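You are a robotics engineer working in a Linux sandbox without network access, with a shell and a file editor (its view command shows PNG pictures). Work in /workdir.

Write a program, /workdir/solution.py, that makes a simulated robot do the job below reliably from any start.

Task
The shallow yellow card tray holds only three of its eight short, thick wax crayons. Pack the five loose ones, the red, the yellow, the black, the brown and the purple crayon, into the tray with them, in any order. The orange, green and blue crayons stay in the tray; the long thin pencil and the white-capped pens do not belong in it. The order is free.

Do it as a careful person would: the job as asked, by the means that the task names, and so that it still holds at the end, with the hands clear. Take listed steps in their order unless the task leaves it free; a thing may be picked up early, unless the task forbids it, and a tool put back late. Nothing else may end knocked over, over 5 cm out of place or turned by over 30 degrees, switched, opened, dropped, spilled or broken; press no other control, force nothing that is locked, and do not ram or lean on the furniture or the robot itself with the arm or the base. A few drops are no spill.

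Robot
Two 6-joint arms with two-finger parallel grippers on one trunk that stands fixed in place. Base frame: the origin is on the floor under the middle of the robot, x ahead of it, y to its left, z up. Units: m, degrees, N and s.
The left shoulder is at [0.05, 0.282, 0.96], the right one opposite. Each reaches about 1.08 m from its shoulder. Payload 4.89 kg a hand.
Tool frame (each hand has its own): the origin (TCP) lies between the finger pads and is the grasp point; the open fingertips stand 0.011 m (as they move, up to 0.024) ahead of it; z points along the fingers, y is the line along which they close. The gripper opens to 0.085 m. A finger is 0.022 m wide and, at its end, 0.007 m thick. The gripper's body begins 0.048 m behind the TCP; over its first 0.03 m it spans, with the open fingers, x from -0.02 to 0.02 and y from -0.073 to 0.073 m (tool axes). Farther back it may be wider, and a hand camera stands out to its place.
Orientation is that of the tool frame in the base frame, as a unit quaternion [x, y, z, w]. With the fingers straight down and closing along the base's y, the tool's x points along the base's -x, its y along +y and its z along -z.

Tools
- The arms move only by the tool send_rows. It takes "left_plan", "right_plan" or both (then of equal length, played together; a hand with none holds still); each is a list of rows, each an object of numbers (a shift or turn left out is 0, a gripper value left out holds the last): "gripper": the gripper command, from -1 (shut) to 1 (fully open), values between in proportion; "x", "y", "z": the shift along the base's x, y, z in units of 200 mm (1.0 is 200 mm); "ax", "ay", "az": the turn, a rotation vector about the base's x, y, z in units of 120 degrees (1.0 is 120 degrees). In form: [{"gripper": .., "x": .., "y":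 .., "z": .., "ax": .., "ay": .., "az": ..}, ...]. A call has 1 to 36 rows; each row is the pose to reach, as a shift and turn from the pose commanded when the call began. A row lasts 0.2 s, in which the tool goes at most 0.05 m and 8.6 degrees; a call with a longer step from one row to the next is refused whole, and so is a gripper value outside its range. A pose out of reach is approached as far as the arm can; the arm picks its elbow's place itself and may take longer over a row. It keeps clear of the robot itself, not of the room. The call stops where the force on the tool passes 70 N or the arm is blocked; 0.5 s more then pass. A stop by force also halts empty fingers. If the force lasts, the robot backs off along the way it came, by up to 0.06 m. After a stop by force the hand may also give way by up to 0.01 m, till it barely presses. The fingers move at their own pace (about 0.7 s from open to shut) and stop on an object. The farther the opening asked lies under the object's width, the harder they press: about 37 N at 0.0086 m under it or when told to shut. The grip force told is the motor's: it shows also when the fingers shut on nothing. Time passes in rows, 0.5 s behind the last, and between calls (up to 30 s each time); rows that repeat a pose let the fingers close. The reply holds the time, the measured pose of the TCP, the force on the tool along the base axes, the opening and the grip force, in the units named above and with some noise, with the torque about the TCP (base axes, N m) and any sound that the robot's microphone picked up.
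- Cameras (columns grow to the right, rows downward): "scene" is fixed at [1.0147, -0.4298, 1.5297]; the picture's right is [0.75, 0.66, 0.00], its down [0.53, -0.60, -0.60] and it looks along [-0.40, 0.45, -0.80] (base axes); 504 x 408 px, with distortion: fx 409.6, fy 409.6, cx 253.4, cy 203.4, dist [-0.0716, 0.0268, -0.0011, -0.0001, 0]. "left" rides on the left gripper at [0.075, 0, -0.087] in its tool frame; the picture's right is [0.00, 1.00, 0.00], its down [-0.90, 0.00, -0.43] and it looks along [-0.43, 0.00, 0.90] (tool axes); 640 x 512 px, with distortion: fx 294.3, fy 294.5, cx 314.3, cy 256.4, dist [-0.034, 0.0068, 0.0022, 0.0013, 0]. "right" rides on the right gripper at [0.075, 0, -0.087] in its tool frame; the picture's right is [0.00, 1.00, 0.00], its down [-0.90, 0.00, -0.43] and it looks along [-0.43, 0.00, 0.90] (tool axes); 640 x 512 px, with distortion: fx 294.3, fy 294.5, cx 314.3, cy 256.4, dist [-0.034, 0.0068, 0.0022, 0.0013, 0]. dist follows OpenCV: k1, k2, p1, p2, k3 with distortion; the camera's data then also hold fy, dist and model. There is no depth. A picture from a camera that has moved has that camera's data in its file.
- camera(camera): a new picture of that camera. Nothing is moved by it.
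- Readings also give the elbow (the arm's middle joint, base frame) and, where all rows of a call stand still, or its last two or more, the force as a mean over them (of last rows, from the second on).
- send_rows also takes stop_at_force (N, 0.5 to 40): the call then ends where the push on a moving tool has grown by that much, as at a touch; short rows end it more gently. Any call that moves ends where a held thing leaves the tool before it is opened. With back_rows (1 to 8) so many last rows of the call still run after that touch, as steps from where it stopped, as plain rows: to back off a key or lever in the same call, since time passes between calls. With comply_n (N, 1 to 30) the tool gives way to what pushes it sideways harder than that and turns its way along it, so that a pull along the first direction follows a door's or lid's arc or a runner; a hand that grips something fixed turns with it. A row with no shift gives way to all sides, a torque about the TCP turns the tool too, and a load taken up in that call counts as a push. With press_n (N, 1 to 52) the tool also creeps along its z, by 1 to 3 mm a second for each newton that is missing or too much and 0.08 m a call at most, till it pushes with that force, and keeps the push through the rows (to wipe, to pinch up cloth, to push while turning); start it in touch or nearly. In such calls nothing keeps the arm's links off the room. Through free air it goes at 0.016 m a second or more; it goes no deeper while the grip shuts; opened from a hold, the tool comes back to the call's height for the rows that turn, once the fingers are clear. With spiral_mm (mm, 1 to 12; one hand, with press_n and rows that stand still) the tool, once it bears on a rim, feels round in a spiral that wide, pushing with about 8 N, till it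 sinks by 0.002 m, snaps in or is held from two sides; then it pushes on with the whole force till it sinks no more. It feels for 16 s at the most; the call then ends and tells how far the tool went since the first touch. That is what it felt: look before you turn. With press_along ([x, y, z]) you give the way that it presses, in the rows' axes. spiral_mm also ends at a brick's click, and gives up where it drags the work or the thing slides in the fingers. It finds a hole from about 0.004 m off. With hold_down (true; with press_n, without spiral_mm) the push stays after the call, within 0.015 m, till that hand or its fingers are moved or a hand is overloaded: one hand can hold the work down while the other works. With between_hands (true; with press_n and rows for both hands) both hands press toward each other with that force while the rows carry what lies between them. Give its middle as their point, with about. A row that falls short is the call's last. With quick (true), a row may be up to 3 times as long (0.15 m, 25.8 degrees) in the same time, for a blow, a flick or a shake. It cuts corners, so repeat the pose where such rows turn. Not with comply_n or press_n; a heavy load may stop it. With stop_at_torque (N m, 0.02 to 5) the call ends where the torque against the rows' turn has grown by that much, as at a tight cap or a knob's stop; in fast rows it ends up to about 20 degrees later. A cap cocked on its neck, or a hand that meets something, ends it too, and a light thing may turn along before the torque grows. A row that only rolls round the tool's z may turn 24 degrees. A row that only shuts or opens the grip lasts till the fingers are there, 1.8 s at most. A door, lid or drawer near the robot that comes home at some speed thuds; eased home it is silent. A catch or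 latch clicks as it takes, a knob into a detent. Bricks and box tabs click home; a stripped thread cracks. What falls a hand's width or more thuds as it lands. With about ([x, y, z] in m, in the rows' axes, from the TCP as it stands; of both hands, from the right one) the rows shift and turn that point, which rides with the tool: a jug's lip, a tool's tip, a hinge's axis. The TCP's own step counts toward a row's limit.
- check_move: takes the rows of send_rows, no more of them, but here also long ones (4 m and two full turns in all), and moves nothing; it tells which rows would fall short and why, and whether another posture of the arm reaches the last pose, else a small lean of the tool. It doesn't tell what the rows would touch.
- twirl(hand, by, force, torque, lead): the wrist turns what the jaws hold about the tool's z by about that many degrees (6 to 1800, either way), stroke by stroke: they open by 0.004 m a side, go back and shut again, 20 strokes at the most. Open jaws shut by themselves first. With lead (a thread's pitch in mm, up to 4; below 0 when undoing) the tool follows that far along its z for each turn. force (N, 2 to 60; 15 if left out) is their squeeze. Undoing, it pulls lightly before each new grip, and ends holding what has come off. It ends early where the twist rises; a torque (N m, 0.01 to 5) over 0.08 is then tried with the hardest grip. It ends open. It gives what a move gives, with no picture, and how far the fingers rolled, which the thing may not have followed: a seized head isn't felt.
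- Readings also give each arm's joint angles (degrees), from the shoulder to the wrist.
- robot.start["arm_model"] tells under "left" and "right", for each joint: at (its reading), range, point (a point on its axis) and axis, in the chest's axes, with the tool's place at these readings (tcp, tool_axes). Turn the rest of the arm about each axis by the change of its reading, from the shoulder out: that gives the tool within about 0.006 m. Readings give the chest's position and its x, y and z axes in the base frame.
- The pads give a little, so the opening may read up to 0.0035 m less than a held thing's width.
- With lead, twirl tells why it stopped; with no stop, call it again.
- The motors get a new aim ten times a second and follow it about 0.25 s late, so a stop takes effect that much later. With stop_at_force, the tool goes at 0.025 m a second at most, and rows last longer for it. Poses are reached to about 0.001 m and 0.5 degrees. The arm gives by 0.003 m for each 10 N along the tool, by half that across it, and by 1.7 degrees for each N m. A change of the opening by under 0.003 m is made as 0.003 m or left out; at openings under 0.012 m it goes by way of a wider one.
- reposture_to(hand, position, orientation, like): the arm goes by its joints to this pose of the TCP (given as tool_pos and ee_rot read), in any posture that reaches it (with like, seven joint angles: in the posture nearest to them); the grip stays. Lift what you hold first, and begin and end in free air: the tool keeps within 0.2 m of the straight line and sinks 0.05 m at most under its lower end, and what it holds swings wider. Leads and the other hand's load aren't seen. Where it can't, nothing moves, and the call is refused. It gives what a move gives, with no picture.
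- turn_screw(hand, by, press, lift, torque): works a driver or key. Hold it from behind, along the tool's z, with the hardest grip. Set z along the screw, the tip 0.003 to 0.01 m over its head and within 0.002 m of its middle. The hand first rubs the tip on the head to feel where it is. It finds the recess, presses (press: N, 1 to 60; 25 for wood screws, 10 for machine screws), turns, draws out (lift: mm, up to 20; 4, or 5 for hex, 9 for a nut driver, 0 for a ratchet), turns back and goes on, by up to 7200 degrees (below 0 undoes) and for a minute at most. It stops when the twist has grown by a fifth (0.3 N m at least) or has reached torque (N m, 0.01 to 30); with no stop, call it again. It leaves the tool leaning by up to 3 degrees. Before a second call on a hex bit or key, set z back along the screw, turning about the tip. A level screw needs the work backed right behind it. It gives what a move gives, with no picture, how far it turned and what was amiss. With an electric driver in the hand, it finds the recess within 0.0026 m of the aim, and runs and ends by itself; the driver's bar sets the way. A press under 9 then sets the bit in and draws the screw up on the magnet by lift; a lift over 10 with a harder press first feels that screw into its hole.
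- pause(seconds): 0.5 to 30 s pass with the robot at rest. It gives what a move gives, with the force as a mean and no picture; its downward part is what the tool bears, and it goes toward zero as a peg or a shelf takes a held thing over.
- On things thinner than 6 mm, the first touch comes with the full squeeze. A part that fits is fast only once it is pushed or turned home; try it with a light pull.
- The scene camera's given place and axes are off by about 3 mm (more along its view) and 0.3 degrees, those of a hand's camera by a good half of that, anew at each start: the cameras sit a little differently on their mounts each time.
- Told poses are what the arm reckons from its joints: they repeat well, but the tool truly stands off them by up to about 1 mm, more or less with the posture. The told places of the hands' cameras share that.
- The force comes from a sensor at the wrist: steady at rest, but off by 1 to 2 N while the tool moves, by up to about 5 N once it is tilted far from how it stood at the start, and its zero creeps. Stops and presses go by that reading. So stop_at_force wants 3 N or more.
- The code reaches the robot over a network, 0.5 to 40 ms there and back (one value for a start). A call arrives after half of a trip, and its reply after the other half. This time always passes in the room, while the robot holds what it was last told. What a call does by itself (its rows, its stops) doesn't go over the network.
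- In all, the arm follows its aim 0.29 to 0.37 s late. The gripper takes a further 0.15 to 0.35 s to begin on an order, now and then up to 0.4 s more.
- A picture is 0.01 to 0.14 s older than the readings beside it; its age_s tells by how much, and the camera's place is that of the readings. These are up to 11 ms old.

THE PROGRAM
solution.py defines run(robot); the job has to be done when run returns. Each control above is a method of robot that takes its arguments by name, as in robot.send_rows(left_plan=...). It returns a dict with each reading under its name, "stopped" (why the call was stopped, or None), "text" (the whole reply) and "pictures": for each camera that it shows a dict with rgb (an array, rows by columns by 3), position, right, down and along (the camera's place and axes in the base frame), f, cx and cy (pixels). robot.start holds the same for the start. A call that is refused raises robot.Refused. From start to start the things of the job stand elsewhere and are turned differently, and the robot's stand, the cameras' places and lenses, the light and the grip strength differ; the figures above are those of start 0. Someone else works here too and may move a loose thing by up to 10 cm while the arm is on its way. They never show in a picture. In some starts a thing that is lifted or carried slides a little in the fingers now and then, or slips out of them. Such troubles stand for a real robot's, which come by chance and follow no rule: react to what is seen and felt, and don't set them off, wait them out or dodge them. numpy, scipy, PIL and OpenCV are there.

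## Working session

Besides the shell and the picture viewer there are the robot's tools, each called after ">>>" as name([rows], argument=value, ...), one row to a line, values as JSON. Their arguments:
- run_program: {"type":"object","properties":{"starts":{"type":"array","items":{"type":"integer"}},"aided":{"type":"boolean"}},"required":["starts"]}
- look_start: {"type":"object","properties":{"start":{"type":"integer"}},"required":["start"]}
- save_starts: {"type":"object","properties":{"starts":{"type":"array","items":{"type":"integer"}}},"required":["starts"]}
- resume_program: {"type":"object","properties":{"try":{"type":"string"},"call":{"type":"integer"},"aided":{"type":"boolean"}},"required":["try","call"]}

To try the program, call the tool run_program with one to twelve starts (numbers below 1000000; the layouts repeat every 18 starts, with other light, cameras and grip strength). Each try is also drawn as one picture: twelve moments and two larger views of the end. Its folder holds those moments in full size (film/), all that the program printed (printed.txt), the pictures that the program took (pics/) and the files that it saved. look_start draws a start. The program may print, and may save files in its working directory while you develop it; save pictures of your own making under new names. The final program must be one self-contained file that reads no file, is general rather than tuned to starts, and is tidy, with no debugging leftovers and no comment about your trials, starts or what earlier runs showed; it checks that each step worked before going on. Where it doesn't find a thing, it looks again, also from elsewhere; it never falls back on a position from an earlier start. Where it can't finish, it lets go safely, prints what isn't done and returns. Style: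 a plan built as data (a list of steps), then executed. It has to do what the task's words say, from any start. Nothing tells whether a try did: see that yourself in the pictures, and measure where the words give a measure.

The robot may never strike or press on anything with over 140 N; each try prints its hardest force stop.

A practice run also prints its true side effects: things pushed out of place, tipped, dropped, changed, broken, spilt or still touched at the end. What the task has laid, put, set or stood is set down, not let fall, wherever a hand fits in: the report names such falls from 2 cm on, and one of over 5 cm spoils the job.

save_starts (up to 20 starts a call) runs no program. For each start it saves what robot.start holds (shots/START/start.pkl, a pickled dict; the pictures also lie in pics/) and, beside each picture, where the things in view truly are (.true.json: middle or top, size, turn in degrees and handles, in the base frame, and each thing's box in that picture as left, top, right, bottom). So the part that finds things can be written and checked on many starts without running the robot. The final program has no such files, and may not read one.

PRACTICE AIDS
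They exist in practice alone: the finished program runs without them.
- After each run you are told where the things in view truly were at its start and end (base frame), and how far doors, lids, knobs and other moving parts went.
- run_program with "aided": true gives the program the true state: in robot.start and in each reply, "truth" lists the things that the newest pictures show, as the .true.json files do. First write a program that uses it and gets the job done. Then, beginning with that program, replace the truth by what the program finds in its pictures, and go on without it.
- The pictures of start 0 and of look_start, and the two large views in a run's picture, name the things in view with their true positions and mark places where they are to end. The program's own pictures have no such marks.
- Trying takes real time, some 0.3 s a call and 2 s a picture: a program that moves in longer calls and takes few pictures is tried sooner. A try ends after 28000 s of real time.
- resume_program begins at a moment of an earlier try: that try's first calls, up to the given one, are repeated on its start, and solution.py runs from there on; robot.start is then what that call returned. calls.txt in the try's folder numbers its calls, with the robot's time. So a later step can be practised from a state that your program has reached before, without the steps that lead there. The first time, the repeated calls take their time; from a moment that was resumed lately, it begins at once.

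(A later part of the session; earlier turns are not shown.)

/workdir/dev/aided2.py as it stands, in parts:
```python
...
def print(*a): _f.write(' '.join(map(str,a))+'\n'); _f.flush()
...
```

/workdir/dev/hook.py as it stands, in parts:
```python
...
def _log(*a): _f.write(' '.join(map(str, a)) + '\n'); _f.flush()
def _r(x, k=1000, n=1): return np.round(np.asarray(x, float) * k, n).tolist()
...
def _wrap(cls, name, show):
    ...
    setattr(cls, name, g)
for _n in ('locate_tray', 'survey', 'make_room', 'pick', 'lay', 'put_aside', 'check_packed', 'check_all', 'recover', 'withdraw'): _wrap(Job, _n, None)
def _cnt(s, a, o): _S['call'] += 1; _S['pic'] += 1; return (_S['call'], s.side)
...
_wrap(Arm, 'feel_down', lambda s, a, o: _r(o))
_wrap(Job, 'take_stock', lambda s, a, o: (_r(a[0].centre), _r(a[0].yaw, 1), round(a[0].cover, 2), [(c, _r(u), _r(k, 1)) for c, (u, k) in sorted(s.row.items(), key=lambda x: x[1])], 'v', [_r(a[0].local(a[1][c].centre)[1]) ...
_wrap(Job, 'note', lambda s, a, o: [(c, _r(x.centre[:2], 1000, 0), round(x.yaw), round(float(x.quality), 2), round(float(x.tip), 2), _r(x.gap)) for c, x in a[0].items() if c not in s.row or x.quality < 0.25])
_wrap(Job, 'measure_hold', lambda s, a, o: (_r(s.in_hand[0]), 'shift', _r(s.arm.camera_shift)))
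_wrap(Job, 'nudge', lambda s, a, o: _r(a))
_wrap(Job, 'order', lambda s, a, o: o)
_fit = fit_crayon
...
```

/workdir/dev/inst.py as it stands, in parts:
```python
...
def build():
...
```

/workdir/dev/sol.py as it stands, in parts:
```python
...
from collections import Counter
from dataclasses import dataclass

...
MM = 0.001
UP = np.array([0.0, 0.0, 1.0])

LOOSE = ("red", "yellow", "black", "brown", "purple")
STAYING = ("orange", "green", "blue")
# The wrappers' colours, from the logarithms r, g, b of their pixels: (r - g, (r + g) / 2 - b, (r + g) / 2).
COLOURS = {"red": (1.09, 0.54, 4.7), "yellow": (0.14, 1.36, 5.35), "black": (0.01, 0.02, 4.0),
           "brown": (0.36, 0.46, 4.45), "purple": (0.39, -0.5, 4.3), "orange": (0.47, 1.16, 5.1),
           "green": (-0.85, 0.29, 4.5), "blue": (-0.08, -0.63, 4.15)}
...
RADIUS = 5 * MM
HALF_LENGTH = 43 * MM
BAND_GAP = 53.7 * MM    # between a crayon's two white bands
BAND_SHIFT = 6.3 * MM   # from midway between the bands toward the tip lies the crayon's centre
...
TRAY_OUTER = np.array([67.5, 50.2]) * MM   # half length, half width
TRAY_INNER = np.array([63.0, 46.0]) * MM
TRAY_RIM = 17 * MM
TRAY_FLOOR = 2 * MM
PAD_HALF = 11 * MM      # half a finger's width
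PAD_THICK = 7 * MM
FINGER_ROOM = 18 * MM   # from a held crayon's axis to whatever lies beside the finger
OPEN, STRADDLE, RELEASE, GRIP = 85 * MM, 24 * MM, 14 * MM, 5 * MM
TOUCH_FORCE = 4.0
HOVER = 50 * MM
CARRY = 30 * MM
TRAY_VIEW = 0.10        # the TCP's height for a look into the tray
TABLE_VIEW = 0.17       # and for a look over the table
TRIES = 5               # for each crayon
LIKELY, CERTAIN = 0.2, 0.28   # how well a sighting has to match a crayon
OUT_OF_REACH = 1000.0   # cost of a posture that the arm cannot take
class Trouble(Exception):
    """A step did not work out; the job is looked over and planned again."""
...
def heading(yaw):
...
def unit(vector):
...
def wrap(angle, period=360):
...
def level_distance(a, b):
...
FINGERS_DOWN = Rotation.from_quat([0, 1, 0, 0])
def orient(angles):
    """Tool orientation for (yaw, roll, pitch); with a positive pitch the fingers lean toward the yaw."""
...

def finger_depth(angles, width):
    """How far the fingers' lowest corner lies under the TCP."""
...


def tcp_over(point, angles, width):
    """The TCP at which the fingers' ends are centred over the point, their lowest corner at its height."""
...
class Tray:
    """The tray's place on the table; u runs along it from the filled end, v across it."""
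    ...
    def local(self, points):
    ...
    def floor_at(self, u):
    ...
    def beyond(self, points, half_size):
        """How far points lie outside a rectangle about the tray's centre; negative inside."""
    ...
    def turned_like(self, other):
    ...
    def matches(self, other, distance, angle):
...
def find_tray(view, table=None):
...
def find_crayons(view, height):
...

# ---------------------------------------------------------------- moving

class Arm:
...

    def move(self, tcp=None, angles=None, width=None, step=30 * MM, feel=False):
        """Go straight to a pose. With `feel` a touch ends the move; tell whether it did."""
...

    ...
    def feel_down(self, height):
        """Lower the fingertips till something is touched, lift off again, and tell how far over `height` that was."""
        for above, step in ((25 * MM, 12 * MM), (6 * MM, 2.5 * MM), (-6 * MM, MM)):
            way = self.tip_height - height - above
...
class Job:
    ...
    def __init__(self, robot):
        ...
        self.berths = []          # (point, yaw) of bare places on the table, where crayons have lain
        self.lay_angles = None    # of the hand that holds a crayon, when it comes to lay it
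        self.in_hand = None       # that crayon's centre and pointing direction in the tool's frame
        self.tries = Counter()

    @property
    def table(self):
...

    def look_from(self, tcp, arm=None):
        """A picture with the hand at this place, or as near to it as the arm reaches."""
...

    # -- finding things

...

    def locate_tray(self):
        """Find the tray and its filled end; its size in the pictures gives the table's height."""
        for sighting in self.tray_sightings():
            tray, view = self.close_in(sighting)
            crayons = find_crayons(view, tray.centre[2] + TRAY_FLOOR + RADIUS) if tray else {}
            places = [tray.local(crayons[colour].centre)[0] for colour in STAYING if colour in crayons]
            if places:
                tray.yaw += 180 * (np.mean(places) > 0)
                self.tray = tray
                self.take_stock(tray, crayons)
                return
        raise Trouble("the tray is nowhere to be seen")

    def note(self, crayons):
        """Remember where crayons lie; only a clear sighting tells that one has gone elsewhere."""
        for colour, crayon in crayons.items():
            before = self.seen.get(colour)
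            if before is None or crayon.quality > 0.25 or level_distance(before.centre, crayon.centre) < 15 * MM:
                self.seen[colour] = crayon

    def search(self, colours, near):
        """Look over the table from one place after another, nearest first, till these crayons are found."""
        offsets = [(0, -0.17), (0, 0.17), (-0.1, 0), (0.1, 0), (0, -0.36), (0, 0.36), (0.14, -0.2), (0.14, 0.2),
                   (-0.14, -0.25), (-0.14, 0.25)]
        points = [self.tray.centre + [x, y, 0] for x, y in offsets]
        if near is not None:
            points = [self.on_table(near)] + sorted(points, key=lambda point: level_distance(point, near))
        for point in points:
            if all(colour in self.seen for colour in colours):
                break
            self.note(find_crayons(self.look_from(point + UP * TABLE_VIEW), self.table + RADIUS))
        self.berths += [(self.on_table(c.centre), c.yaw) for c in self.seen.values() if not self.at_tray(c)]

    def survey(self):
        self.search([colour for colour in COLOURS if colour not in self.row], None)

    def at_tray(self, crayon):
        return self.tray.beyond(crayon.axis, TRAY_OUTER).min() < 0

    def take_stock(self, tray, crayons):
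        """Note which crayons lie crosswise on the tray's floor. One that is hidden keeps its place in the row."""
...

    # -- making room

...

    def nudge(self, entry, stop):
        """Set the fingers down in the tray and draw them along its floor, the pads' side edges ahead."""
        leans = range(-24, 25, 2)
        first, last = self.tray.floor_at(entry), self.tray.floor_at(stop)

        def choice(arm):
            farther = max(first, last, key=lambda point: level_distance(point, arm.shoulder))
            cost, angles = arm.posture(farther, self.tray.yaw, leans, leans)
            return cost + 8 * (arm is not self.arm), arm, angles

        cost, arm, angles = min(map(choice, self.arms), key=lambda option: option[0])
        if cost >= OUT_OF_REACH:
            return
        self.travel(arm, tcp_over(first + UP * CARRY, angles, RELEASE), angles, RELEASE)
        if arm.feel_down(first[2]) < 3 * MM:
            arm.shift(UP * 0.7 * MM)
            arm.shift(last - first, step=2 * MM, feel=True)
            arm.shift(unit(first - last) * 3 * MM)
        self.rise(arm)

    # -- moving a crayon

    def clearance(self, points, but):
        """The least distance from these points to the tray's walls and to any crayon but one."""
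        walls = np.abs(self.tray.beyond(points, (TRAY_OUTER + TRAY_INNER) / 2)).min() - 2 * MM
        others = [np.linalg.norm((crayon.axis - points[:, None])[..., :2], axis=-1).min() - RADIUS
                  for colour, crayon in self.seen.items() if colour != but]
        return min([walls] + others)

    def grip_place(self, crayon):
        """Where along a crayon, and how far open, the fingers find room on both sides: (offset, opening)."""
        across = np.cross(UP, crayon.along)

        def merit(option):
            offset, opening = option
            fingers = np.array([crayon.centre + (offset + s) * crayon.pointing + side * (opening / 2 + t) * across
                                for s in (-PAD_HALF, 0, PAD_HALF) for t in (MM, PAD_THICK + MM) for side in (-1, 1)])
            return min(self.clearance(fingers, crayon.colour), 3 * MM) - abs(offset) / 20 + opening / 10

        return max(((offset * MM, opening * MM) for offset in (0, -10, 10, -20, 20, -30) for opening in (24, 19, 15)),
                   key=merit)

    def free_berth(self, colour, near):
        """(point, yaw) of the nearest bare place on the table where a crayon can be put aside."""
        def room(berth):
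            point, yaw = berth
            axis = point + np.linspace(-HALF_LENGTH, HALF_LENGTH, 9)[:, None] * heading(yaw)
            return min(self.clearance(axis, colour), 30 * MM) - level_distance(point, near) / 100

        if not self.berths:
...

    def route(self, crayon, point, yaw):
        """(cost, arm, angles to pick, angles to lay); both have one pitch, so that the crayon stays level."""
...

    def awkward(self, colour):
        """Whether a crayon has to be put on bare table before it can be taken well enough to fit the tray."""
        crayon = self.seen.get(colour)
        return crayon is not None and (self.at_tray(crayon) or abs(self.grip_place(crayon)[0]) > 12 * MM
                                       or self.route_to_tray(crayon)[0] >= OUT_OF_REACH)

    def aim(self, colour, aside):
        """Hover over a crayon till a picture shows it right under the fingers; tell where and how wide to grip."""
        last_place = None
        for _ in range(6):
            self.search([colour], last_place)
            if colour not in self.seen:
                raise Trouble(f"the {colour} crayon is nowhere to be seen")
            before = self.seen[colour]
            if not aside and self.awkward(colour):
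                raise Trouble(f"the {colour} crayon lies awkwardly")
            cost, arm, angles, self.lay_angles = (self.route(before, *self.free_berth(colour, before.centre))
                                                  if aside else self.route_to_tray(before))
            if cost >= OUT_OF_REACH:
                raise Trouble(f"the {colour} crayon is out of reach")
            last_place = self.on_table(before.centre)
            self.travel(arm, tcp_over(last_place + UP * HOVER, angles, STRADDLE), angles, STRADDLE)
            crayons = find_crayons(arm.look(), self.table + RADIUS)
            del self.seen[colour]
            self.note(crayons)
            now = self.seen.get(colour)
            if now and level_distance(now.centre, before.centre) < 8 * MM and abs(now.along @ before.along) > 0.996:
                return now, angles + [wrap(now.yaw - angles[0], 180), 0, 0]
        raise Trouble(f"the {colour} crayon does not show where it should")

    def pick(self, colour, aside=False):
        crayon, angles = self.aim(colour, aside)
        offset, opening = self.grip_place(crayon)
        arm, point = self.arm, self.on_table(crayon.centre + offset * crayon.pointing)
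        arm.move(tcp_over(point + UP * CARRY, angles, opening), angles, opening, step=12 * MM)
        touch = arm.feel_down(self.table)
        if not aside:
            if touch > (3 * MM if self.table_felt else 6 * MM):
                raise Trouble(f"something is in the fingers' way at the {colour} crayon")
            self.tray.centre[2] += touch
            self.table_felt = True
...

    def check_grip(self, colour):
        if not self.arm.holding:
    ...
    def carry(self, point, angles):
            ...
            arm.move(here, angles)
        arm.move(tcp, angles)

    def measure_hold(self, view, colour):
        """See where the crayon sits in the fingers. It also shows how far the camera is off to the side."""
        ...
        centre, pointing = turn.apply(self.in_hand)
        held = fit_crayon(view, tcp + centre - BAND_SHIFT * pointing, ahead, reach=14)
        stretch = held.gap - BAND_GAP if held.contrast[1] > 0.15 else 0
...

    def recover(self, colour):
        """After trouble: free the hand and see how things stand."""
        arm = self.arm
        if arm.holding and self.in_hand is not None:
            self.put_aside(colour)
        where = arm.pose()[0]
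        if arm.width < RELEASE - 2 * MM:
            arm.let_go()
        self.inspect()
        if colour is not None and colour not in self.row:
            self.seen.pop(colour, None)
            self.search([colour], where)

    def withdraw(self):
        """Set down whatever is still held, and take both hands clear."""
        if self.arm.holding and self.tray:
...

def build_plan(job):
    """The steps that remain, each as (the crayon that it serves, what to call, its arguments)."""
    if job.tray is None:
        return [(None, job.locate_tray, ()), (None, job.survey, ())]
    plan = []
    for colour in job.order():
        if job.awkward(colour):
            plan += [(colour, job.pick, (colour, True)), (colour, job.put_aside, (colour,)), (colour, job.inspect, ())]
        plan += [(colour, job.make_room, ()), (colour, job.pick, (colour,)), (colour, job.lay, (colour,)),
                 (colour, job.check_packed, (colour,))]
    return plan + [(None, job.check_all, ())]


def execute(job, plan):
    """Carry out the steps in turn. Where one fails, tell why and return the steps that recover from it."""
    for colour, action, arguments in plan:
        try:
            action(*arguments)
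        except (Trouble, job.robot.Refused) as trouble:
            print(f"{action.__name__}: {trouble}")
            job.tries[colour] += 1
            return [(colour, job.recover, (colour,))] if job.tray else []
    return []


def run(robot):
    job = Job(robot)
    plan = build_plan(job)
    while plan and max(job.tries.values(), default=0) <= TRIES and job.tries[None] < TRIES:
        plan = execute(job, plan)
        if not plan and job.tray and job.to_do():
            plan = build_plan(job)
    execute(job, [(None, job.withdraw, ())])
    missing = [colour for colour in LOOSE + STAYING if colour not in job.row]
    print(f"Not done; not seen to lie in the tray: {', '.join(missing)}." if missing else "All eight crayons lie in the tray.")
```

View /workdir/dev/m.png

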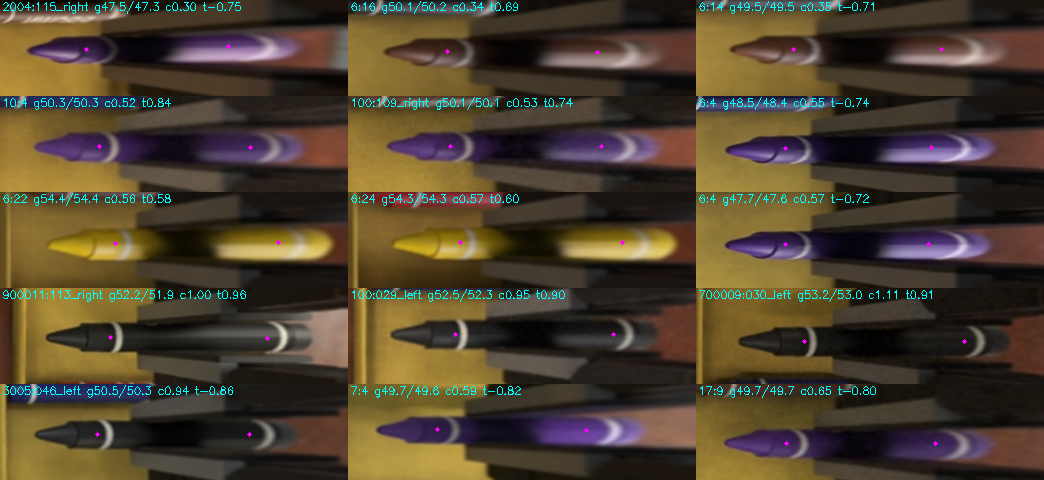

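```bash
cd /workdir/dev && python - <<'E'
s=open('sol.py').read()
def rep(a,b,n=1):
    global s
    assert s.count(a)>=1,a
    s=s.replace(a,b)
def between(a,b,new):
    global s
    i=s.index(a); j=s.index(b,i); s=s[:i]+new+s[j:]

rep('from dataclasses import dataclass','from dataclasses import dataclass, replace')
rep('OPEN, STRADDLE, RELEASE, GRIP = 85 * MM, 24 * MM, 14 * MM, 5 * MM','OPEN, STRADDLE, RELEASE, GRIP, SHUT = 85 * MM, 24 * MM, 14 * MM, 5 * MM, 0.0\nCAMERA = np.array([75, 0, -87]) * MM   # in the tool\'s frame')
rep('TRIES = 5               # for each crayon','TRIES = 6               # for each crayon\nSETBACKS = 20           # in all')
rep('(-6 * MM, MM)):','(-12 * MM, MM)):')
rep('''    def move(self, tcp=None''','''    def viewpoint(self, tcp):
        """(steps, TCP, angles) for a look from here; where the arm is too short it draws back and leans, by steps."""
        eye = tcp + FINGERS_DOWN.apply(CAMERA)
        back = unit((self.shoulder - eye) * [1, 1, 0]) * 3 * MM
        for steps in range(100):
            angles = (0, 0, min(2 * steps, 20))
            tcp = eye + steps * back - orient(angles).apply(CAMERA)
            if self.bend(tcp, orient(angles).apply([0, 0, 1])) >= 25:
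                break
        return steps, tcp, angles

    def move(self, tcp=None''')
rep('''        self.lay_angles = None ''','''        self.obstacles = []       # points where the fingers came down on something unseen
        self.lay_angles = None ''')
rep('''        self.tries = Counter()
''','''        self.tries = Counter()
        self.checked = False
''')
between('    def look_from(','    # -- finding things','''    def look_from(self, tcp, preferred=None):
        """A picture with a hand at this place, or as near to it as the arms reach."""
        preferred = preferred or min(self.arms, key=lambda arm: level_distance(arm.shoulder, tcp))
        arm = min(self.arms, key=lambda arm: arm.viewpoint(tcp)[0] + 12 * (arm is not preferred))
        self.travel(arm, *arm.viewpoint(tcp)[1:], OPEN)
        return arm.look()

''')
between('    def locate_tray(','    # -- making room','''    def locate_tray(self):
        """Find the tray and its filled end; its size in the pictures gives the table's height."""
        for sighting in self.tray_sightings():
            tray, view = self.close_in(sighting)
            crayons = find_crayons(view, tray.centre[2] + TRAY_FLOOR + RADIUS) if tray else {}
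            places = [tray.local(crayons[colour].centre)[0] for colour in STAYING if colour in crayons]
            if places:
                tray.yaw += 180 * (np.mean(places) > 0)
                self.tray = tray
                self.note(crayons)
                self.row.update(seats_in(tray, crayons))
                return
        raise Trouble("the tray is nowhere to be seen")

    def note(self, crayons):
        """Remember where crayons lie; only a clear sighting tells that one has gone elsewhere."""
        for colour, crayon in crayons.items():
            before = self.seen.get(colour)
            if (before is None or crayon.quality > min(CERTAIN, before.quality)
                    or level_distance(before.centre, crayon.centre) < 5 * MM):
                self.seen[colour] = crayon

    def search(self, colours, near):
        """Look over the table from one place after another, nearest first, till these crayons are found."""
        offsets = [(0, -0.17), (0, 0.17), (-0.1, 0), (0.1, 0), (0, -0.36), (0, 0.36), (0.14, -0.2), (0.14, 0.2),
                   (-0.14, -0.25), (-0.14, 0.25)]
        points = [self.tray.centre + [x, y, 0] for x, y in offsets]
        if near is not None:
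            points = [self.on_table(near)] + sorted(points, key=lambda point: level_distance(point, near))
        for point in points:
            if all(colour in self.seen for colour in colours):
                break
            self.note(find_crayons(self.look_from(point + UP * TABLE_VIEW), self.table + RADIUS))

    def survey(self):
        if not all(colour in self.row for colour in STAYING):
            self.inspect(*STAYING)
        self.search(self.to_do(), None)
        self.berths = [(self.on_table(c.centre), c.yaw) for c in self.seen.values() if not self.awkward(c.colour)]

    def at_tray(self, crayon):
        return self.tray.beyond(crayon.axis, TRAY_OUTER).min() < 0

    def inspect(self, *expected):
        """Look into the tray, from more places till each crayon that should lie in the row has shown there.

        One that shows only out of place leaves the row. Tell which did not show at all; those keep their places.
        """
        doubted, showed = set(self.row) | set(expected), set()
        for offset in ((0, 0, 0), (0.04, 0, 0.02), (0, 0.04, 0.02), (0, -0.04, 0.02)):
            view = self.look_from(self.tray.centre + UP * TRAY_VIEW + offset, self.arm)
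            tray = find_tray(view, self.table)
            if tray is None or tray.cover < 0.6:
                self.locate_tray()
                continue
            tray = tray.turned_like(self.tray)
            if not tray.matches(self.tray, 7 * MM, 3):
                self.tray = tray
            crayons = find_crayons(view, self.table + TRAY_FLOOR + RADIUS)
            seats = seats_in(tray, crayons)
            self.note(crayons)
            self.row.update(seats)
            showed |= set(crayons)
            doubted -= set(seats)
            if not doubted:
                break
        for colour in doubted & showed:
            self.row.pop(colour, None)
        return doubted - showed

''')
rep('''# ---------------------------------------------------------------- moving
''','''def seats_in(tray, crayons):
    """(u, slant) by colour of the crayons that lie crosswise on the tray's floor."""
    inside = [crayon for crayon in crayons.values() if tray.beyond(crayon.bands, TRAY_INNER).max() < 0]
    seats = {}
    for crayon in sorted(inside, key=lambda crayon: crayon.gap):
        tips = (1, -1) if abs(crayon.tip) < 0.25 else (1,)
        centres = [tray.local(crayon.bands.mean(0) + tip * BAND_SHIFT * crayon.pointing) for tip in tips]
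        u, v = min(centres, key=lambda centre: abs(centre[1]))
        slant = abs(wrap(crayon.yaw - tray.yaw - 90, 180))
        on_rim = abs(v) + HALF_LENGTH * np.cos(np.radians(slant)) > TRAY_INNER[1] + 2.5 * MM
        raised = crayon.gap > np.median([other.gap for other in inside]) + 1.3 * MM
        on_others = raised and any(abs(u - other) < 8 * MM for other, _ in seats.values())
        if slant < 20 and not on_rim and not on_others:
            seats[crayon.colour] = (u, slant)
    return seats


# ---------------------------------------------------------------- moving
''')
between('    def nudge(','    # -- moving a crayon','''    def nudge(self, entry, stop):
        self.rake(self.tray.floor_at(entry), self.tray.floor_at(stop), RELEASE)

    def rake(self, first, last, width):
        """Set the fingers down at one point and draw them to another, the pads' side edges ahead."""
        leans, way = range(-24, 25, 2), unit(last - first)

        def choice(arm):
            farther = max(first, last, key=lambda point: level_distance(point, arm.shoulder))
            cost, angles = arm.posture(farther, np.degrees(np.arctan2(way[1], way[0])), leans, leans)
            return cost + 8 * (arm is not self.arm), arm, angles

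        cost, arm, angles = min(map(choice, self.arms), key=lambda option: option[0])
        if cost >= OUT_OF_REACH:
            return
        self.travel(arm, tcp_over(first + UP * CARRY, angles, width), angles, width)
        if arm.feel_down(first[2]) < 3 * MM:
            arm.shift(UP * 0.7 * MM)
            arm.shift(last - first, step=2 * MM, feel=True)
            arm.shift(-way * 3 * MM)
        self.rise(arm)

''')
between('    def clearance(','    def route(','''    def clearance(self, points, but):
        """The least distance from these points to the tray's walls, to an obstacle and to any crayon but one."""
        walls = np.abs(self.tray.beyond(points, (TRAY_OUTER + TRAY_INNER) / 2)).min() - 2 * MM
        others = [np.linalg.norm((crayon.axis - points[:, None])[..., :2], axis=-1).min() - RADIUS
                  for colour, crayon in self.seen.items() if colour != but and colour not in self.row]
        felt = [np.linalg.norm((points - point)[:, :2], axis=-1).min() - 2 * MM for point in self.obstacles]
        return min([walls] + others + felt)

    def grip_place(self, crayon):
        """(room, offset, opening): where along a crayon, and how far open, the fingers find room on both sides."""
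        options = [(self.clearance(footprint(crayon.centre + offset * crayon.pointing, crayon.along, opening),
                                   crayon.colour), offset, opening)
                   for offset in np.array([0, -10, 10, -20, 20, -30]) * MM for opening in (STRADDLE, 19 * MM, 15 * MM)]
        return max(options, key=lambda option: min(option[0], 3 * MM) - abs(option[1]) / 20 + option[2] / 10)

    def free_berth(self, colour, near):
        """(point, yaw) of the nearest bare place on the table where a crayon can be put aside."""
        def room(berth):
            point, yaw = berth
            axis = point + np.linspace(-HALF_LENGTH, HALF_LENGTH, 30)[:, None] * heading(yaw)
            return min(self.clearance(axis, colour), 30 * MM) - level_distance(point, near) / 100

        if not self.berths:
            raise Trouble("no bare place on the table is known")
        return max(self.berths, key=room)

''')
between('    def awkward(','    def check_grip(','''    def awkward(self, colour):
        """Whether a crayon has to be put on bare table before it can be taken well enough to fit the tray."""
        crayon = self.seen.get(colour)
        return crayon is not None and (self.at_tray(crayon) or self.hemmed_in(crayon)
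                                       or abs(self.grip_place(crayon)[1]) > 12 * MM
                                       or self.route_to_tray(crayon)[0] >= OUT_OF_REACH)

    def hemmed_in(self, crayon):
        return not self.at_tray(crayon) and self.grip_place(crayon)[0] < MM

    def push_clear(self, crayon):
        """Push a crayon lengthwise till enough of it stands out from what lies beside it."""
        berth, across = self.free_berth(crayon.colour, crayon.centre)[0], np.cross(UP, crayon.along)
        options = []
        for way, length, aside in product((-1, 1), np.arange(30, 101, 10) * MM, (-4 * MM, 0, 4 * MM)):
            ahead = way * crayon.along
            pushed = replace(crayon, bands=crayon.bands + length * ahead)
            last = self.on_table(pushed.centre) + aside * across - (HALF_LENGTH + PAD_HALF) * ahead
            first = last - (length + 7 * MM) * ahead
            path = np.concatenate([footprint(point, ahead, SHUT) for point in np.linspace(first, last, 6)])
            room = min(self.clearance(path, crayon.colour), 2 * MM) + min(self.grip_place(pushed)[0], 3 * MM)
            room += min(self.clearance(pushed.axis, crayon.colour), 2 * MM)
            options.append((room - (length + 3 * level_distance(pushed.centre, berth) + abs(aside)) / 100, first, last))
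        _, first, last = max(options, key=lambda option: option[0])
        self.rake(first, last, SHUT)

    def aim(self, colour, aside):
        """Hover over a crayon till a picture shows it right under the fingers: (crayon, angles to pick it)."""
        last_place = None
        for _ in range(8):
            self.search([colour], last_place)
            if colour not in self.seen:
                raise Trouble(f"the {colour} crayon is nowhere to be seen")
            before = self.seen[colour]
            if not aside and self.awkward(colour):
                raise Trouble(f"the {colour} crayon lies awkwardly")
            cost, arm, angles, self.lay_angles = (self.route(before, *self.free_berth(colour, before.centre))
                                                  if aside else self.route_to_tray(before))
            if cost >= OUT_OF_REACH:
                raise Trouble(f"the {colour} crayon is out of reach")
            last_place = self.on_table(before.centre)
            self.travel(arm, tcp_over(last_place + UP * HOVER, angles, STRADDLE), angles, STRADDLE)
            del self.seen[colour]
            self.look_around()
            now = self.seen.get(colour)
            if now and level_distance(now.centre, before.centre) < 8 * MM and abs(now.along @ before.along) > 0.996:
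                if not self.hemmed_in(now):
                    return now, angles + [wrap(now.yaw - angles[0], 180), 0, 0]
                if aside:
                    self.push_clear(self.seen.pop(colour))
        raise Trouble(f"the {colour} crayon does not show where it should")

    def look_around(self):
        """Take a picture from where the hand is; note the crayons in it, and the tray if that has been moved."""
        view = self.arm.look()
        self.note(find_crayons(view, self.table + RADIUS))
        tray = find_tray(view, self.table)
        if tray and tray.cover > 0.7 and not tray.matches(self.tray, 10 * MM, 5):
            self.tray = tray.turned_like(self.tray)

    def pick(self, colour, aside=False):
        crayon, angles = self.aim(colour, aside)
        _, offset, opening = self.grip_place(crayon)
        arm, point = self.arm, self.on_table(crayon.centre + offset * crayon.pointing)
        arm.move(tcp_over(point + UP * CARRY, angles, opening), angles, opening, step=12 * MM)
        touch = arm.feel_down(self.table)
        if touch > 3 * MM and self.table_felt and not self.at_tray(crayon):
            self.obstacles += [point + way * (opening / 2 + PAD_THICK) * heading(crayon.yaw + 90) for way in (-1, 1)]
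            raise Trouble(f"something is in the fingers' way at the {colour} crayon")
        arm.set_width(GRIP)
        if not arm.holding:
            raise Trouble(f"the fingers missed the {colour} crayon")
        if not self.at_tray(crayon):
            self.tray.centre[2] += touch
            self.table_felt = True
        tcp, angles = arm.pose()
        centre = self.on_table(crayon.centre) + UP * RADIUS
        self.in_hand = orient(angles).inv().apply([centre - tcp, crayon.pointing]) * [1, 0, 1]
        del self.seen[colour]
        arm.shift(UP * (CARRY + TRAY_FLOOR), step=12 * MM)
        self.check_grip(colour)

''')
between('        held = fit_crayon(view, tcp + centre','    def recover(','''        held = fit_crayon(view, tcp + centre - BAND_SHIFT * pointing, ahead, reach=16)
        stretch = held.gap - BAND_GAP
        if held.contrast.min() < 0.15 or not -4 * MM < stretch < 5 * MM or held.tip * (held.along @ pointing) < -0.3:
            raise Trouble(f"the {colour} crayon has slid in the fingers")
        # A crayon that sits higher in the fingers looks longer and farther from the camera.
        middle = held.bands[0] + ahead * (BAND_GAP / 2 - stretch)
        sideways = turn.inv().apply(middle - tcp)[1]
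        arm.camera_shift -= sideways
        view.eye -= turn.apply([0, sideways, 0])
        self.in_hand[0] = turn.inv().apply(middle + BAND_SHIFT * pointing - tcp) * [1, 0, 1]

    def lay(self, colour):
        """Bring the held crayon over its lane, line it up by eye, and set it on the tray's floor."""
        arm, angles = self.arm, self.lay_angles
        u, roomy = self.lane()
        self.carry(self.tray.floor_at(u), angles)
        for _ in range(5):
            self.check_grip(colour)
            view = arm.look()
            self.measure_hold(view, colour)
            tray = find_tray(view, self.table)
            if tray is None:
                raise Trouble("the tray is not where it was")
            lined_up = tray.matches(self.tray, 8 * MM, 3)
            self.tray = tray.turned_like(self.tray)
            angles = angles + [wrap(self.tray.yaw + 90 - angles[0], 180), 0, 0]
            if not lined_up:
                cost, angles = arm.posture(self.tray.floor_at(u), angles[0], range(-30, 31, 3), angles[2:])
                if cost >= OUT_OF_REACH:
                    raise Trouble("the tray has gone out of this hand's reach")
                u, roomy = self.lane()
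            self.carry(self.tray.floor_at(u), angles)
            if lined_up:
                touch = arm.feel_down(self.table + TRAY_FLOOR)
                self.check_grip(colour)
                if touch < (6 * MM if roomy else TRAY_RIM):
                    arm.let_go()
                    return
                u += 2 * MM
                self.carry(self.tray.floor_at(u), angles)
        raise Trouble(f"the {colour} crayon does not go into the tray")

    def put_aside(self, colour):
        """Set the held crayon down on a place that is seen to be bare."""
        arm, berth = self.arm, None
        arm.shift(UP * max(0, self.table + CARRY - arm.tip_height), step=12 * MM)
        for _ in range(3):
            tcp, (_, _, pitch) = arm.pose()
            best = self.free_berth(colour, tcp)
            cost, angles = arm.posture(*best, range(-30, 31, 3), [pitch])
            if best is berth or cost >= OUT_OF_REACH:
                break
            berth = best
            self.carry(berth[0] + UP * TRAY_FLOOR, angles)
            self.look_around()
        self.check_grip(colour)
        arm.feel_down(self.table)
        arm.let_go()
        self.seen.pop(colour, None)
        self.search([colour], arm.pose()[0])

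    # -- checking

    def check_packed(self, colour):
        self.inspect(colour)
        if colour not in self.row:
            raise Trouble(f"the {colour} crayon does not lie in the row")

    def check_all(self):
        for colour in self.inspect():
            del self.row[colour]
            self.seen.pop(colour, None)
        if self.to_do():
            raise Trouble("not all crayons lie in the tray")
        self.checked = True

''')
between('    def recover(','    def withdraw(','''    def recover(self, colour):
        """After trouble: free the hand and see how things stand."""
        arm = self.arm
        arm.move()
        if arm.holding and self.in_hand is not None:
            self.put_aside(colour)
        elif arm.width < RELEASE - 2 * MM:
            arm.let_go()
        where = arm.pose()[0]
        self.inspect()
        if colour is not None and colour not in self.row:
            self.seen.pop(colour, None)
            self.search([colour], where)

''')
rep('''def finger_depth(''','''def footprint(point, along, width):
    """Points on the edges of both fingertips, when they stand about a point with their pads along a direction."""
    across = np.cross(UP, along)
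    return np.array([point + s * along + way * (width / 2 + t) * across for s in np.linspace(-PAD_HALF, PAD_HALF, 5)
                     for t in (0, PAD_THICK / 2, PAD_THICK) for way in (-1, 1)])


def finger_depth(''')
rep('from dataclasses import dataclass, replace\n','from dataclasses import dataclass, replace\nfrom itertools import product\n')
i=s.index('def build_plan(')
s=s[:i]+'''def build_plan(job):
    """The steps that remain, each as (the crayon that it serves, what to call, its arguments)."""
    if job.tray is None:
        return [(None, job.locate_tray, ())] if job.tries[None] < 2 else []
    if not job.surveyed:
        return [(None, job.survey, ())]
    plan = []
    for colour in job.order():
        if job.awkward(colour):
            plan += [(colour, job.pick, (colour, True)), (colour, job.put_aside, (colour,)), (colour, job.inspect, ())]
        plan += [(colour, job.make_room, ()), (colour, job.pick, (colour,)), (colour, job.lay, (colour,)),
                 (colour, job.check_packed, (colour,))]
    return [] if job.checked else plan + [(None, job.check_all, ())]


def execute(job, plan):
    """Carry out the steps in turn. Where one fails, tell why and return the steps that recover from it."""
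    for colour, action, arguments in plan:
        try:
            action(*arguments)
        except (Trouble, job.robot.Refused) as trouble:
            print(f"{action.__name__}: {trouble}")
            job.tries[colour] += 1
            return [(colour, job.recover, (colour,))] if job.tray else []
    return []


def run(robot):
    job = Job(robot)
    plan = build_plan(job)
    while plan and sum(job.tries.values()) < SETBACKS:
        plan = execute(job, plan) or build_plan(job)
    execute(job, [(None, job.withdraw, ())])
    missing = ", ".join(colour for colour in COLOURS if colour not in job.row)
    print(f"Not done. Not seen to lie in the tray: {missing}." if missing else "All eight crayons lie in the tray.")
'''
rep("        self.checked = False\n","        self.surveyed = self.checked = False\n")
rep("if not self.awkward(c.colour)]\n","if not self.awkward(c.colour)]\n        self.surveyed = True\n")
rep('LOOSE = ("red", "yellow", "black", "brown", "purple")\n','')
open('sol.py','w').write(s)
E
awk 'length>120{print FILENAME":"FNR": "length}' sol.py; python -c "import sol"; python -m pyflakes sol.py 2>/dev/null; wc -l sol.py; grep -n "LOOSE" sol.py
```

```text
1056 sol.py
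```

```bash
cd /workdir/dev && python - <<'E'
s=open('sol.py').read()
def rep(a,b):
    global s
    assert s.count(a)==1,a
    s=s.replace(a,b)
rep('''        others = [np.linalg.norm((crayon.axis - points[:, None])[..., :2], axis=-1).min() - RADIUS
                  for colour, crayon in self.seen.items() if colour != but and colour not in self.row]
''','''        others = {colour: np.linalg.norm((crayon.axis - points[:, None])[..., :2], axis=-1).min() - RADIUS
                  for colour, crayon in self.seen.items() if colour != but}
        # Better to stand on the row than on the rim.
        others = [max(room, 0) if colour in self.row else room for colour, room in others.items()]
''')
rep('''        if not self.at_tray(crayon):
            self.tray.centre[2] += touch
            self.table_felt = True
        tcp, angles = arm.pose()
        centre = self.on_table(crayon.centre) + UP * RADIUS
''','''        centre = self.on_table(crayon.centre) + UP * (touch + RADIUS)
        if not self.at_tray(crayon):
            self.tray.centre[2] += touch
            self.table_felt = True
        tcp, angles = arm.pose()
''')
open('sol.py','w').write(s)
h=open('hook.py').read()
a=h.index("_wrap(Job, 'take_stock'"); b=h.index("_wrap(Job, 'note'")
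h=h[:a]+'''_seats = seats_in
def seats_in(tray, crayons):
    o = _seats(tray, crayons)
    _log('   take_stock', (_r(tray.centre), _r(tray.yaw, 1), round(tray.cover, 2), [(c, _r(u), _r(k, 1)) for c, (u, k) in sorted(o.items(), key=lambda x: x[1])], 'v', [_r(tray.local(crayons[c].centre)[1]) for c in o], 'q', round(float(min([crayons[c].quality for c in o] + [9])), 2), 'tip', round(float(min([abs(crayons[c].tip) for c in o] + [9])), 2)))
    return o
'''+h[b:]
h=h.replace("'recover', 'withdraw')","'recover', 'withdraw', 'push_clear')").replace("x.quality < 0.25","x.quality < 0.3").replace("_wrap(Job, 'nudge', lambda s, a, o: _r(a))","_wrap(Job, 'nudge', lambda s, a, o: _r(a))\n_wrap(Job, 'grip_place', lambda s, a, o: (a[0].colour, _r(o))) if 0 else None")
open('hook.py','w').write(h)
E
cat > faults.py <<'E'


# ---- fault injection (development only)
FAULTS = __FAULTS__
_F = {'todo': None, 'armed': None, 'done': set()}
_init = Job.__init__
def _finit(s, robot):
    _init(s, robot)
    seed = int(abs(sum(robot.start['left_tool_pos']) + 3 * sum(robot.start['right_tool_pos'])) * 1e4)
    _F['rng'] = np.random.default_rng(seed); _F['todo'] = [FAULTS[k % len(FAULTS)] for k in _F['rng'].permutation(max(5, len(FAULTS)))]
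Job.__init__ = _finit
def _shot(s, name):
    cv2.imwrite(f"fault_{len(_F['done'])}_{name}.jpg", np.asarray(s.robot.camera(camera='scene')['pictures']['scene']['rgb'])[..., ::-1]) if 0 else None
def _jump(rng, lo=0.03):
    return heading(rng.uniform(0, 360)) * rng.uniform(lo, 0.1)
_pick, _aim, _lay = Job.pick, Job.aim, Job.lay
def _fpick(s, colour, aside=False):
    rng = _F['rng']
    if not aside and colour not in _F['done']:
        _F['done'].add(colour); _F['armed'] = _F['todo'].pop(0) if _F['todo'] else None
        _log('FAULT', colour, _F['armed'])
        if _F['armed'] == 'moved':
            c = s.seen[colour]; j = _jump(rng); d = heading(c.yaw + rng.uniform(-40, 40)) * BAND_GAP / 2
            s.seen[colour] = replace(c, bands=c.bands.mean(0) + j + np.array([-d, d])); _log('  fault', _r(j))
    return _pick(s, colour, aside)
_fpick.__name__ = 'pick'; Job.pick = _fpick
def _faim(s, colour, aside):
    c, angles = _aim(s, colour, aside); rng = _F['rng']; k = _F['armed']
    if k in ('late', 'slide', 'tilt'):
        _F['armed'] = None; _F['undo'] = 0
        if k == 'late': j = heading(c.yaw + 90) * rng.choice([-1, 1]) * rng.uniform(.012, .035); c = replace(c, bands=c.bands + j); _log('  fault', _r(j))
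        if k == 'slide': j = rng.choice([-1, 1]) * rng.uniform(.005, .02); c = replace(c, bands=c.bands + j * c.along); _log('  fault', _r(j))
        if k == 'tilt': j = rng.uniform(2, 12); angles = angles + [0, 0, j if abs(angles[0]) < 90 else -j]; _log('  fault', j)
    return c, angles
Job.aim = _faim
def _lose(s, colour):
    s.arm.move(); s.arm.move(width=GRIP)
    raise Trouble('injected slip')
def _flay(s, colour):
    rng = _F['rng']; k = _F['armed']; _F['armed'] = None; arm = s.arm
    if k == 'tray':
        j = _jump(rng); y = rng.uniform(-25, 25); s.tray = Tray(s.tray.centre + j, s.tray.yaw + y, 1); _log('  fault', _r(j), y)
    if k == 'fall':
        _log('  fault'); arm.move(width=RELEASE + 4 * MM); _lose(s, colour)
    if k == 'roll':
        angles = s.lay_angles; tcp = s.tray.floor_at(s.lane()[0]) + UP * (RADIUS + CARRY) - orient(angles).apply(s.in_hand[0])
        arm.move(np.array([*arm.goal[0][:2], tcp[2]]), [angles[0], *arm.goal[1][1:]])
        start = arm.goal[0]; n = np.linalg.norm(tcp - start); step = unit(tcp - start) * CARRY_STEP; rows = int(n / CARRY_STEP); at = rng.integers(0, max(1, rows - 1)); rows = min(rows, at + 3)
        plan = [dict(zip('xyz', ((i + 1) * step / .2).tolist())) for i in range(rows)]; plan[at]['gripper'] = -0.5
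        arm.reading = arm.robot.send_rows(**{arm.side + '_plan': plan}); arm.goal = (start + rows * step, arm.goal[1]); _log('  fault from', _r(start), 'row', at, 'of', n / CARRY_STEP, 'step', _r(step)); _lose(s, colour)
    if k in ('over', 'rim', 'row', 'askew', 'wall', 'side'):
        u0 = s.lane()[0]; dy = 0; sign = rng.choice([-1, 1])
        u, v = {'over': (rng.uniform(-.07, .07), rng.uniform(-.06, .06)), 'rim': (rng.uniform(u0 - .02, .05), sign * rng.uniform(.008, .04)), 'row': (rng.uniform(-.055, u0 - .025), rng.uniform(-.003, .003)),
                'askew': (.03, 0), 'wall': (sign * .078, rng.uniform(-.015, .015)), 'side': (0, 0)}[k]
        if k == 'askew': dy = sign * rng.uniform(20, 70)
        point, yaw = s.tray.floor_at(u) + v * heading(s.tray.yaw + 90), s.tray.yaw + 90 + dy
        if k == 'side':
            o = [c for n, c in s.seen.items() if n not in s.row and n != colour]
            if not o: return _lay(s, colour)
            o = min(o, key=lambda c: level_distance(c.centre, arm.goal[0])); point, yaw = s.on_table(o.centre) + UP * TRAY_FLOOR + sign * .0125 * heading(o.yaw + 90) + rng.uniform(-.01, .01) * o.along, o.yaw
        cost, angles = arm.posture(point, yaw, range(-30, 31, 3), s.lay_angles[2:]); _log('  fault', _r([u, v]), dy, cost)
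        if cost < OUT_OF_REACH and point[0] > .735:
            s.carry(point, angles)
            if k in ('wall', 'side'): arm.shift(-UP * 12 * MM * (1 if k == 'wall' else 1.6), step=5 * MM)
            arm.move(width=RELEASE + 2 * MM); _lose(s, colour)
    return _lay(s, colour)
_flay.__name__ = 'lay'; Job.lay = _flay
E
cat > build.sh <<'E'
#!/bin/sh
# build.sh ["['fault', ...]"]
cd /workdir/dev; cat sol.py hook.py > ../solution.py
[ -n "$1" ] && sed "s/__FAULTS__/$1/" faults.py >> ../solution.py
python -c "compile(open('../solution.py').read(),'s','exec')"
E
python - <<'E'
s=open('/workdir/dev/sol.py').read()
s=s.replace("CARRY = 30 * MM\n","CARRY = 30 * MM\nCARRY_STEP = 30 * MM    # in a row\n").replace("        arm.move(tcp, angles)\n\n    def measure_hold","        arm.move(tcp, angles, step=CARRY_STEP)\n\n    def measure_hold")
open('/workdir/dev/sol.py','w').write(s)
E
grep -n CARRY_STEP sol.py; sh build.sh
```

```text
46:CARRY_STEP = 30 * MM    # in a row
902:        arm.move(tcp, angles, step=CARRY_STEP)
```

>>> run_program(starts=[800010,3005,345678,1003])

```text
start 800010: the program ran to its end; ended at 249 s after 167 calls; force stops 0; side effects: none; picture: runs/009_start800010/film.png
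truly, at the start (base frame, m): wax crayon middle [0.8, 0.2, 0.765], turned -90.0 degrees; crayon tray inside top [0.771, -0.02, 0.762], turned -70.0 degrees; wax crayon middle [0.8, 0.13, 0.765], turned -90.0 degrees; wax crayon middle [0.8, -0.13, 0.765], turned -90.0 degrees; wax crayon middle [0.8, -0.2, 0.765], turned -90.0 degrees; wax crayon middle [0.8, -0.27, 0.765], turned -90.0 degrees; wax crayon middle [0.751, 0.034, 0.767], turned -70.0 degrees; wax crayon middle [0.755, 0.023, 0.767], turned 110.0 degrees; wax crayon middle [0.759, 0.012, 0.767], turned -70.0 degrees; crayon tray middle [0.771, -0.02, 0.769], turned -70.0 degrees; left table drawer middle [0.856, 0.31, 0.665], slid to 0.0 (shut 0.0, open 0.3); compass head middle [0.981, 0.099, 0.765], turned to 11.8 degrees (shut 0.0, open 48.0); compass needle leg middle [1.02, 0.096, 0.764], turned to 23.6 degrees (shut 6.0, open 90.0); drawing sheet middle [1.038, 0.318, 0.76], its own corners [[0.937, 0.469, 0.76], [0.929, 0.172, 0.76], [1.139, 0.167, 0.76], [1.147, 0.463, 0.76]], 100% lying open; drawing compass middle [1.013, 0.075, 0.765], turned -90.0 degrees; short pencil middle [1.025, 0.062, 0.765], turned -15.0 degrees
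truly, at the end (base frame, m): wax crayon middle [0.767, -0.009, 0.767], turned -70.0 degrees; crayon tray inside top [0.771, -0.02, 0.762], turned -70.0 degrees; wax crayon middle [0.764, 0.001, 0.767], turned -70.0 degrees; wax crayon middle [0.772, -0.021, 0.767], turned -70.0 degrees; wax crayon middle [0.775, -0.031, 0.767], turned 110.0 degrees; wax crayon middle [0.784, -0.053, 0.767], turned -70.0 degrees
truly, parts that move: left table drawer slides from 0 (shut) to 300 (open) mm: 0 at the start, 0 to 0 on the way, 0 at the end; compass head turns from 0 (shut) to 48 (open) degrees: 11.8 at the start, 11.8 to 11.8 on the way, 11.8 at the end; compass needle leg turns from 6 (shut) to 90 (open) degrees: 23.6 at the start, 23.6 to 23.6 on the way, 23.6 at the end; compass clamp nut turns from 0 (shut) to 180 (open) degrees: 0 at the start, 0 to 0 on the way, 0 at the end
All eight crayons lie in the tray.

start 3005: the program ran to its end; ended at 267 s after 166 calls; force stops 0; side effects: none; picture: runs/009_start3005/film.png
truly, at the start (base frame, m): wax crayon middle [0.85, 0.25, 0.765], turned -90.0 degrees; crayon tray inside top [0.912, 0.016, 0.762], turned 74.0 degrees; wax crayon middle [0.85, 0.18, 0.765], turned -90.0 degrees; wax crayon middle [0.85, -0.08, 0.765], turned -90.0 degrees; wax crayon middle [0.85, -0.15, 0.765], turned -90.0 degrees; wax crayon middle [0.85, -0.22, 0.765], turned -90.0 degrees; crayon tray middle [0.912, 0.016, 0.769], turned 74.0 degrees; wax crayon middle [0.903, -0.017, 0.767], turned 74.0 degrees; wax crayon middle [0.897, -0.04, 0.767], turned 74.0 degrees; wax crayon middle [0.899, -0.028, 0.767], turned -106.0 degrees
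truly, at the end (base frame, m): wax crayon middle [0.921, 0.049, 0.767], turned -105.0 degrees; crayon tray inside top [0.912, 0.015, 0.762], turned 74.0 degrees; wax crayon middle [0.914, 0.026, 0.767], turned 75.0 degrees; wax crayon middle [0.906, -0.007, 0.767], turned -106.0 degrees; wax crayon middle [0.908, 0.002, 0.767], turned -106.0 degrees; wax crayon middle [0.911, 0.013, 0.767], turned -106.0 degrees
truly, parts that move: compass head turns from 0 (shut) to 48 (open) degrees: 11.8 at the start, 11.8 to 11.8 on the way, 11.8 at the end; compass clamp nut turns from 0 (shut) to 180 (open) degrees: 0 at the start, 0 to 0 on the way, 0 at the end; compass needle leg turns from 6 (shut) to 90 (open) degrees: 23.6 at the start, 23.6 to 23.6 on the way, 23.6 at the end; right table drawer slides from 0 (shut) to 300 (open) mm: 0 at the start, 0 to 0 on the way, 0 at the end
All eight crayons lie in the tray.

start 345678: the program ran to its end; ended at 261 s after 166 calls; force stops 0; side effects: none; picture: runs/009_start345678/film.png
truly, at the start (base frame, m): wax crayon middle [0.85, 0.25, 0.765], turned -90.0 degrees; crayon tray inside top [0.916, 0.056, 0.762], turned 76.0 degrees; wax crayon middle [0.85, 0.18, 0.765], turned -90.0 degrees; wax crayon middle [0.85, -0.08, 0.765], turned -90.0 degrees; wax crayon middle [0.85, -0.15, 0.765], turned -90.0 degrees; wax crayon middle [0.85, -0.22, 0.765], turned -90.0 degrees; left table drawer middle [0.906, 0.36, 0.665], slid to 0.0 (shut 0.0, open 0.3); crayon tray middle [0.916, 0.056, 0.769], turned 76.0 degrees
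truly, at the end (base frame, m): wax crayon middle [0.925, 0.091, 0.767], turned -104.0 degrees; crayon tray inside top [0.916, 0.056, 0.762], turned 76.0 degrees; wax crayon middle [0.92, 0.068, 0.767], turned -104.0 degrees; wax crayon middle [0.911, 0.032, 0.767], turned -104.0 degrees; wax crayon middle [0.913, 0.042, 0.767], turned -104.0 degrees; wax crayon middle [0.916, 0.054, 0.767], turned 76.0 degrees
truly, parts that move: left table drawer slides from 0 (shut) to 300 (open) mm: 0 at the start, 0 to 0 on the way, 0 at the end; compass head turns from 0 (shut) to 48 (open) degrees: 11.8 at the start, 11.8 to 11.8 on the way, 11.8 at the end; compass needle leg turns from 6 (shut) to 90 (open) degrees: 23.6 at the start, 23.6 to 23.6 on the way, 23.6 at the end; compass clamp nut turns from 0 (shut) to 180 (open) degrees: 0 at the start, 0 to 0 on the way, 0 at the end; right table drawer slides from 0 (shut) to 300 (open) mm: 0 at the start, 0 to 0 on the way, 0 at the end
All eight crayons lie in the tray.

start 1003: the program ran to its end; ended at 266 s after 167 calls; force stops 0; side effects: none; picture: runs/009_start1003/film.png
truly, at the start (base frame, m): wax crayon middle [0.8, 0.3, 0.765], turned -90.0 degrees; crayon tray inside top [0.775, 0.109, 0.762], turned -30.0 degrees; wax crayon middle [0.8, 0.23, 0.765], turned -90.0 degrees; wax crayon middle [0.8, -0.03, 0.765], turned -90.0 degrees; wax crayon middle [0.8, -0.1, 0.765], turned -90.0 degrees; wax crayon middle [0.8, -0.17, 0.765], turned -90.0 degrees; wax crayon middle [0.725, 0.138, 0.767], turned -30.0 degrees; wax crayon middle [0.735, 0.132, 0.767], turned 150.0 degrees; wax crayon middle [0.745, 0.126, 0.767], turned -30.0 degrees; right table drawer middle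 [0.856, -0.21, 0.665], slid to 0.0 (shut 0.0, open 0.3); crayon tray middle [0.775, 0.109, 0.769], turned -30.0 degrees; medium paper disc middle [0.97, -0.275, 0.76], its own corners [[0.943, -0.263, 0.76], [0.957, -0.303, 0.76], [0.997, -0.288, 0.76], [0.983, -0.248, 0.76]], 100% lying open; large paper disc middle [0.975, -0.185, 0.76], its own corners [[0.947, -0.157, 0.76], [0.947, -0.213, 0.76], [1.003, -0.213, 0.76], [1.004, -0.157, 0.76]], 100% lying open; small paper disc middle [0.965, -0.347, 0.76], its own corners [[0.945, -0.346, 0.76], [0.963, -0.367, 0.76], [0.985, -0.349, 0.76], [0.967, -0.327, 0.76]], 100% lying open
truly, at the end (base frame, m): wax crayon middle [0.806, 0.091, 0.767], turned -30.0 degrees; crayon tray inside top [0.775, 0.109, 0.762], turned -30.0 degrees; wax crayon middle [0.786, 0.104, 0.767], turned 150.0 degrees; wax crayon middle [0.754, 0.121, 0.767], turned 150.0 degrees; wax crayon middle [0.765, 0.114, 0.767], turned -30.0 degrees; wax crayon middle [0.776, 0.108, 0.767], turned -30.0 degrees; wax crayon middle [0.725, 0.138, 0.767], turned -30.0 degrees; wax crayon middle [0.735, 0.132, 0.767], turned 150.0 degrees
truly, parts that move: right table drawer slides from 0 (shut) to 300 (open) mm: 0 at the start, 0 to 0 on the way, 0 at the end; compass head turns from 0 (shut) to 48 (open) degrees: 11.8 at the start, 11.8 to 11.8 on the way, 11.8 at the end; compass needle leg turns from 6 (shut) to 90 (open) degrees: 23.6 at the start, 23.6 to 23.6 on the way, 23.6 at the end; compass clamp nut turns from 0 (shut) to 180 (open) degrees: 0 at the start, 0 to 0 on the way, 0 at the end; silver safety pin point turns from 0 (shut) to 28 (open) degrees: 0 at the start, 0 to 0 on the way, 0 at the end
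All eight crayons lie in the tray.
```

```bash
cd /workdir/dev && python summ.py 009; wc -l sol_v1.py sol.py; grep -c "def " sol.py; grep -o "def [a-z_]*" sol.py | sort | uniq -d; sh build.sh "['roll','roll','fall','moved','late','slide','tilt','tray','rim','row','askew','wall','side']"
```

```text
009_start1003 looks 23 row 8 last u 35.8 slant 1.1 |v| 1.6 tray moved [1.0, -1.0] 0.0 gap [51.7, 51.7, 51.8, 54.2, 54.1] mv [-0.3, -0.6, -0.5, 0.3, 0.0] c [1.25, 0.86] touch -0.1 0.7 lean [0.0, 6.0] elb 27.9
009_start3005 looks 24 row 8 last u 34.3 slant 0.8 |v| 1.6 tray moved [-1.0, -3.0] 0.0 gap [51.9, 50.2, 50.6, 53.8, 54.0] mv [-2.0, -3.0, -2.1, 2.3, 1.6] c [0.93, 0.63] touch -0.4 2.3 lean [12.0, 24.0] elb 23.7
009_start345678 looks 24 row 8 last u 35.4 slant 0.6 |v| 0.9 tray moved [-1.0, -2.0] 0.1 gap [52.1, 52.1, 53.3, 52.4, 52.3] mv [-1.8, -1.5, -1.4, -0.8, -0.8] c [0.96, 0.53] touch -0.3 2.1 lean [8.0, 30.0] elb 24.3
009_start800010 looks 23 row 8 last u 34.9 slant 0.6 |v| 0.5 tray moved [-0.0, -1.0] 0.0 gap [52.7, 52.8, 53.5, 53.1, 53.4] mv [-1.1, 0.1, -0.0, -0.1, -0.4] c [1.21, 0.75] touch -0.7 2.3 lean [0.0, 0.0] elb 46.7
  955 sol_v1.py
 1059 sol.py
 2014 total
104
def __init__
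```

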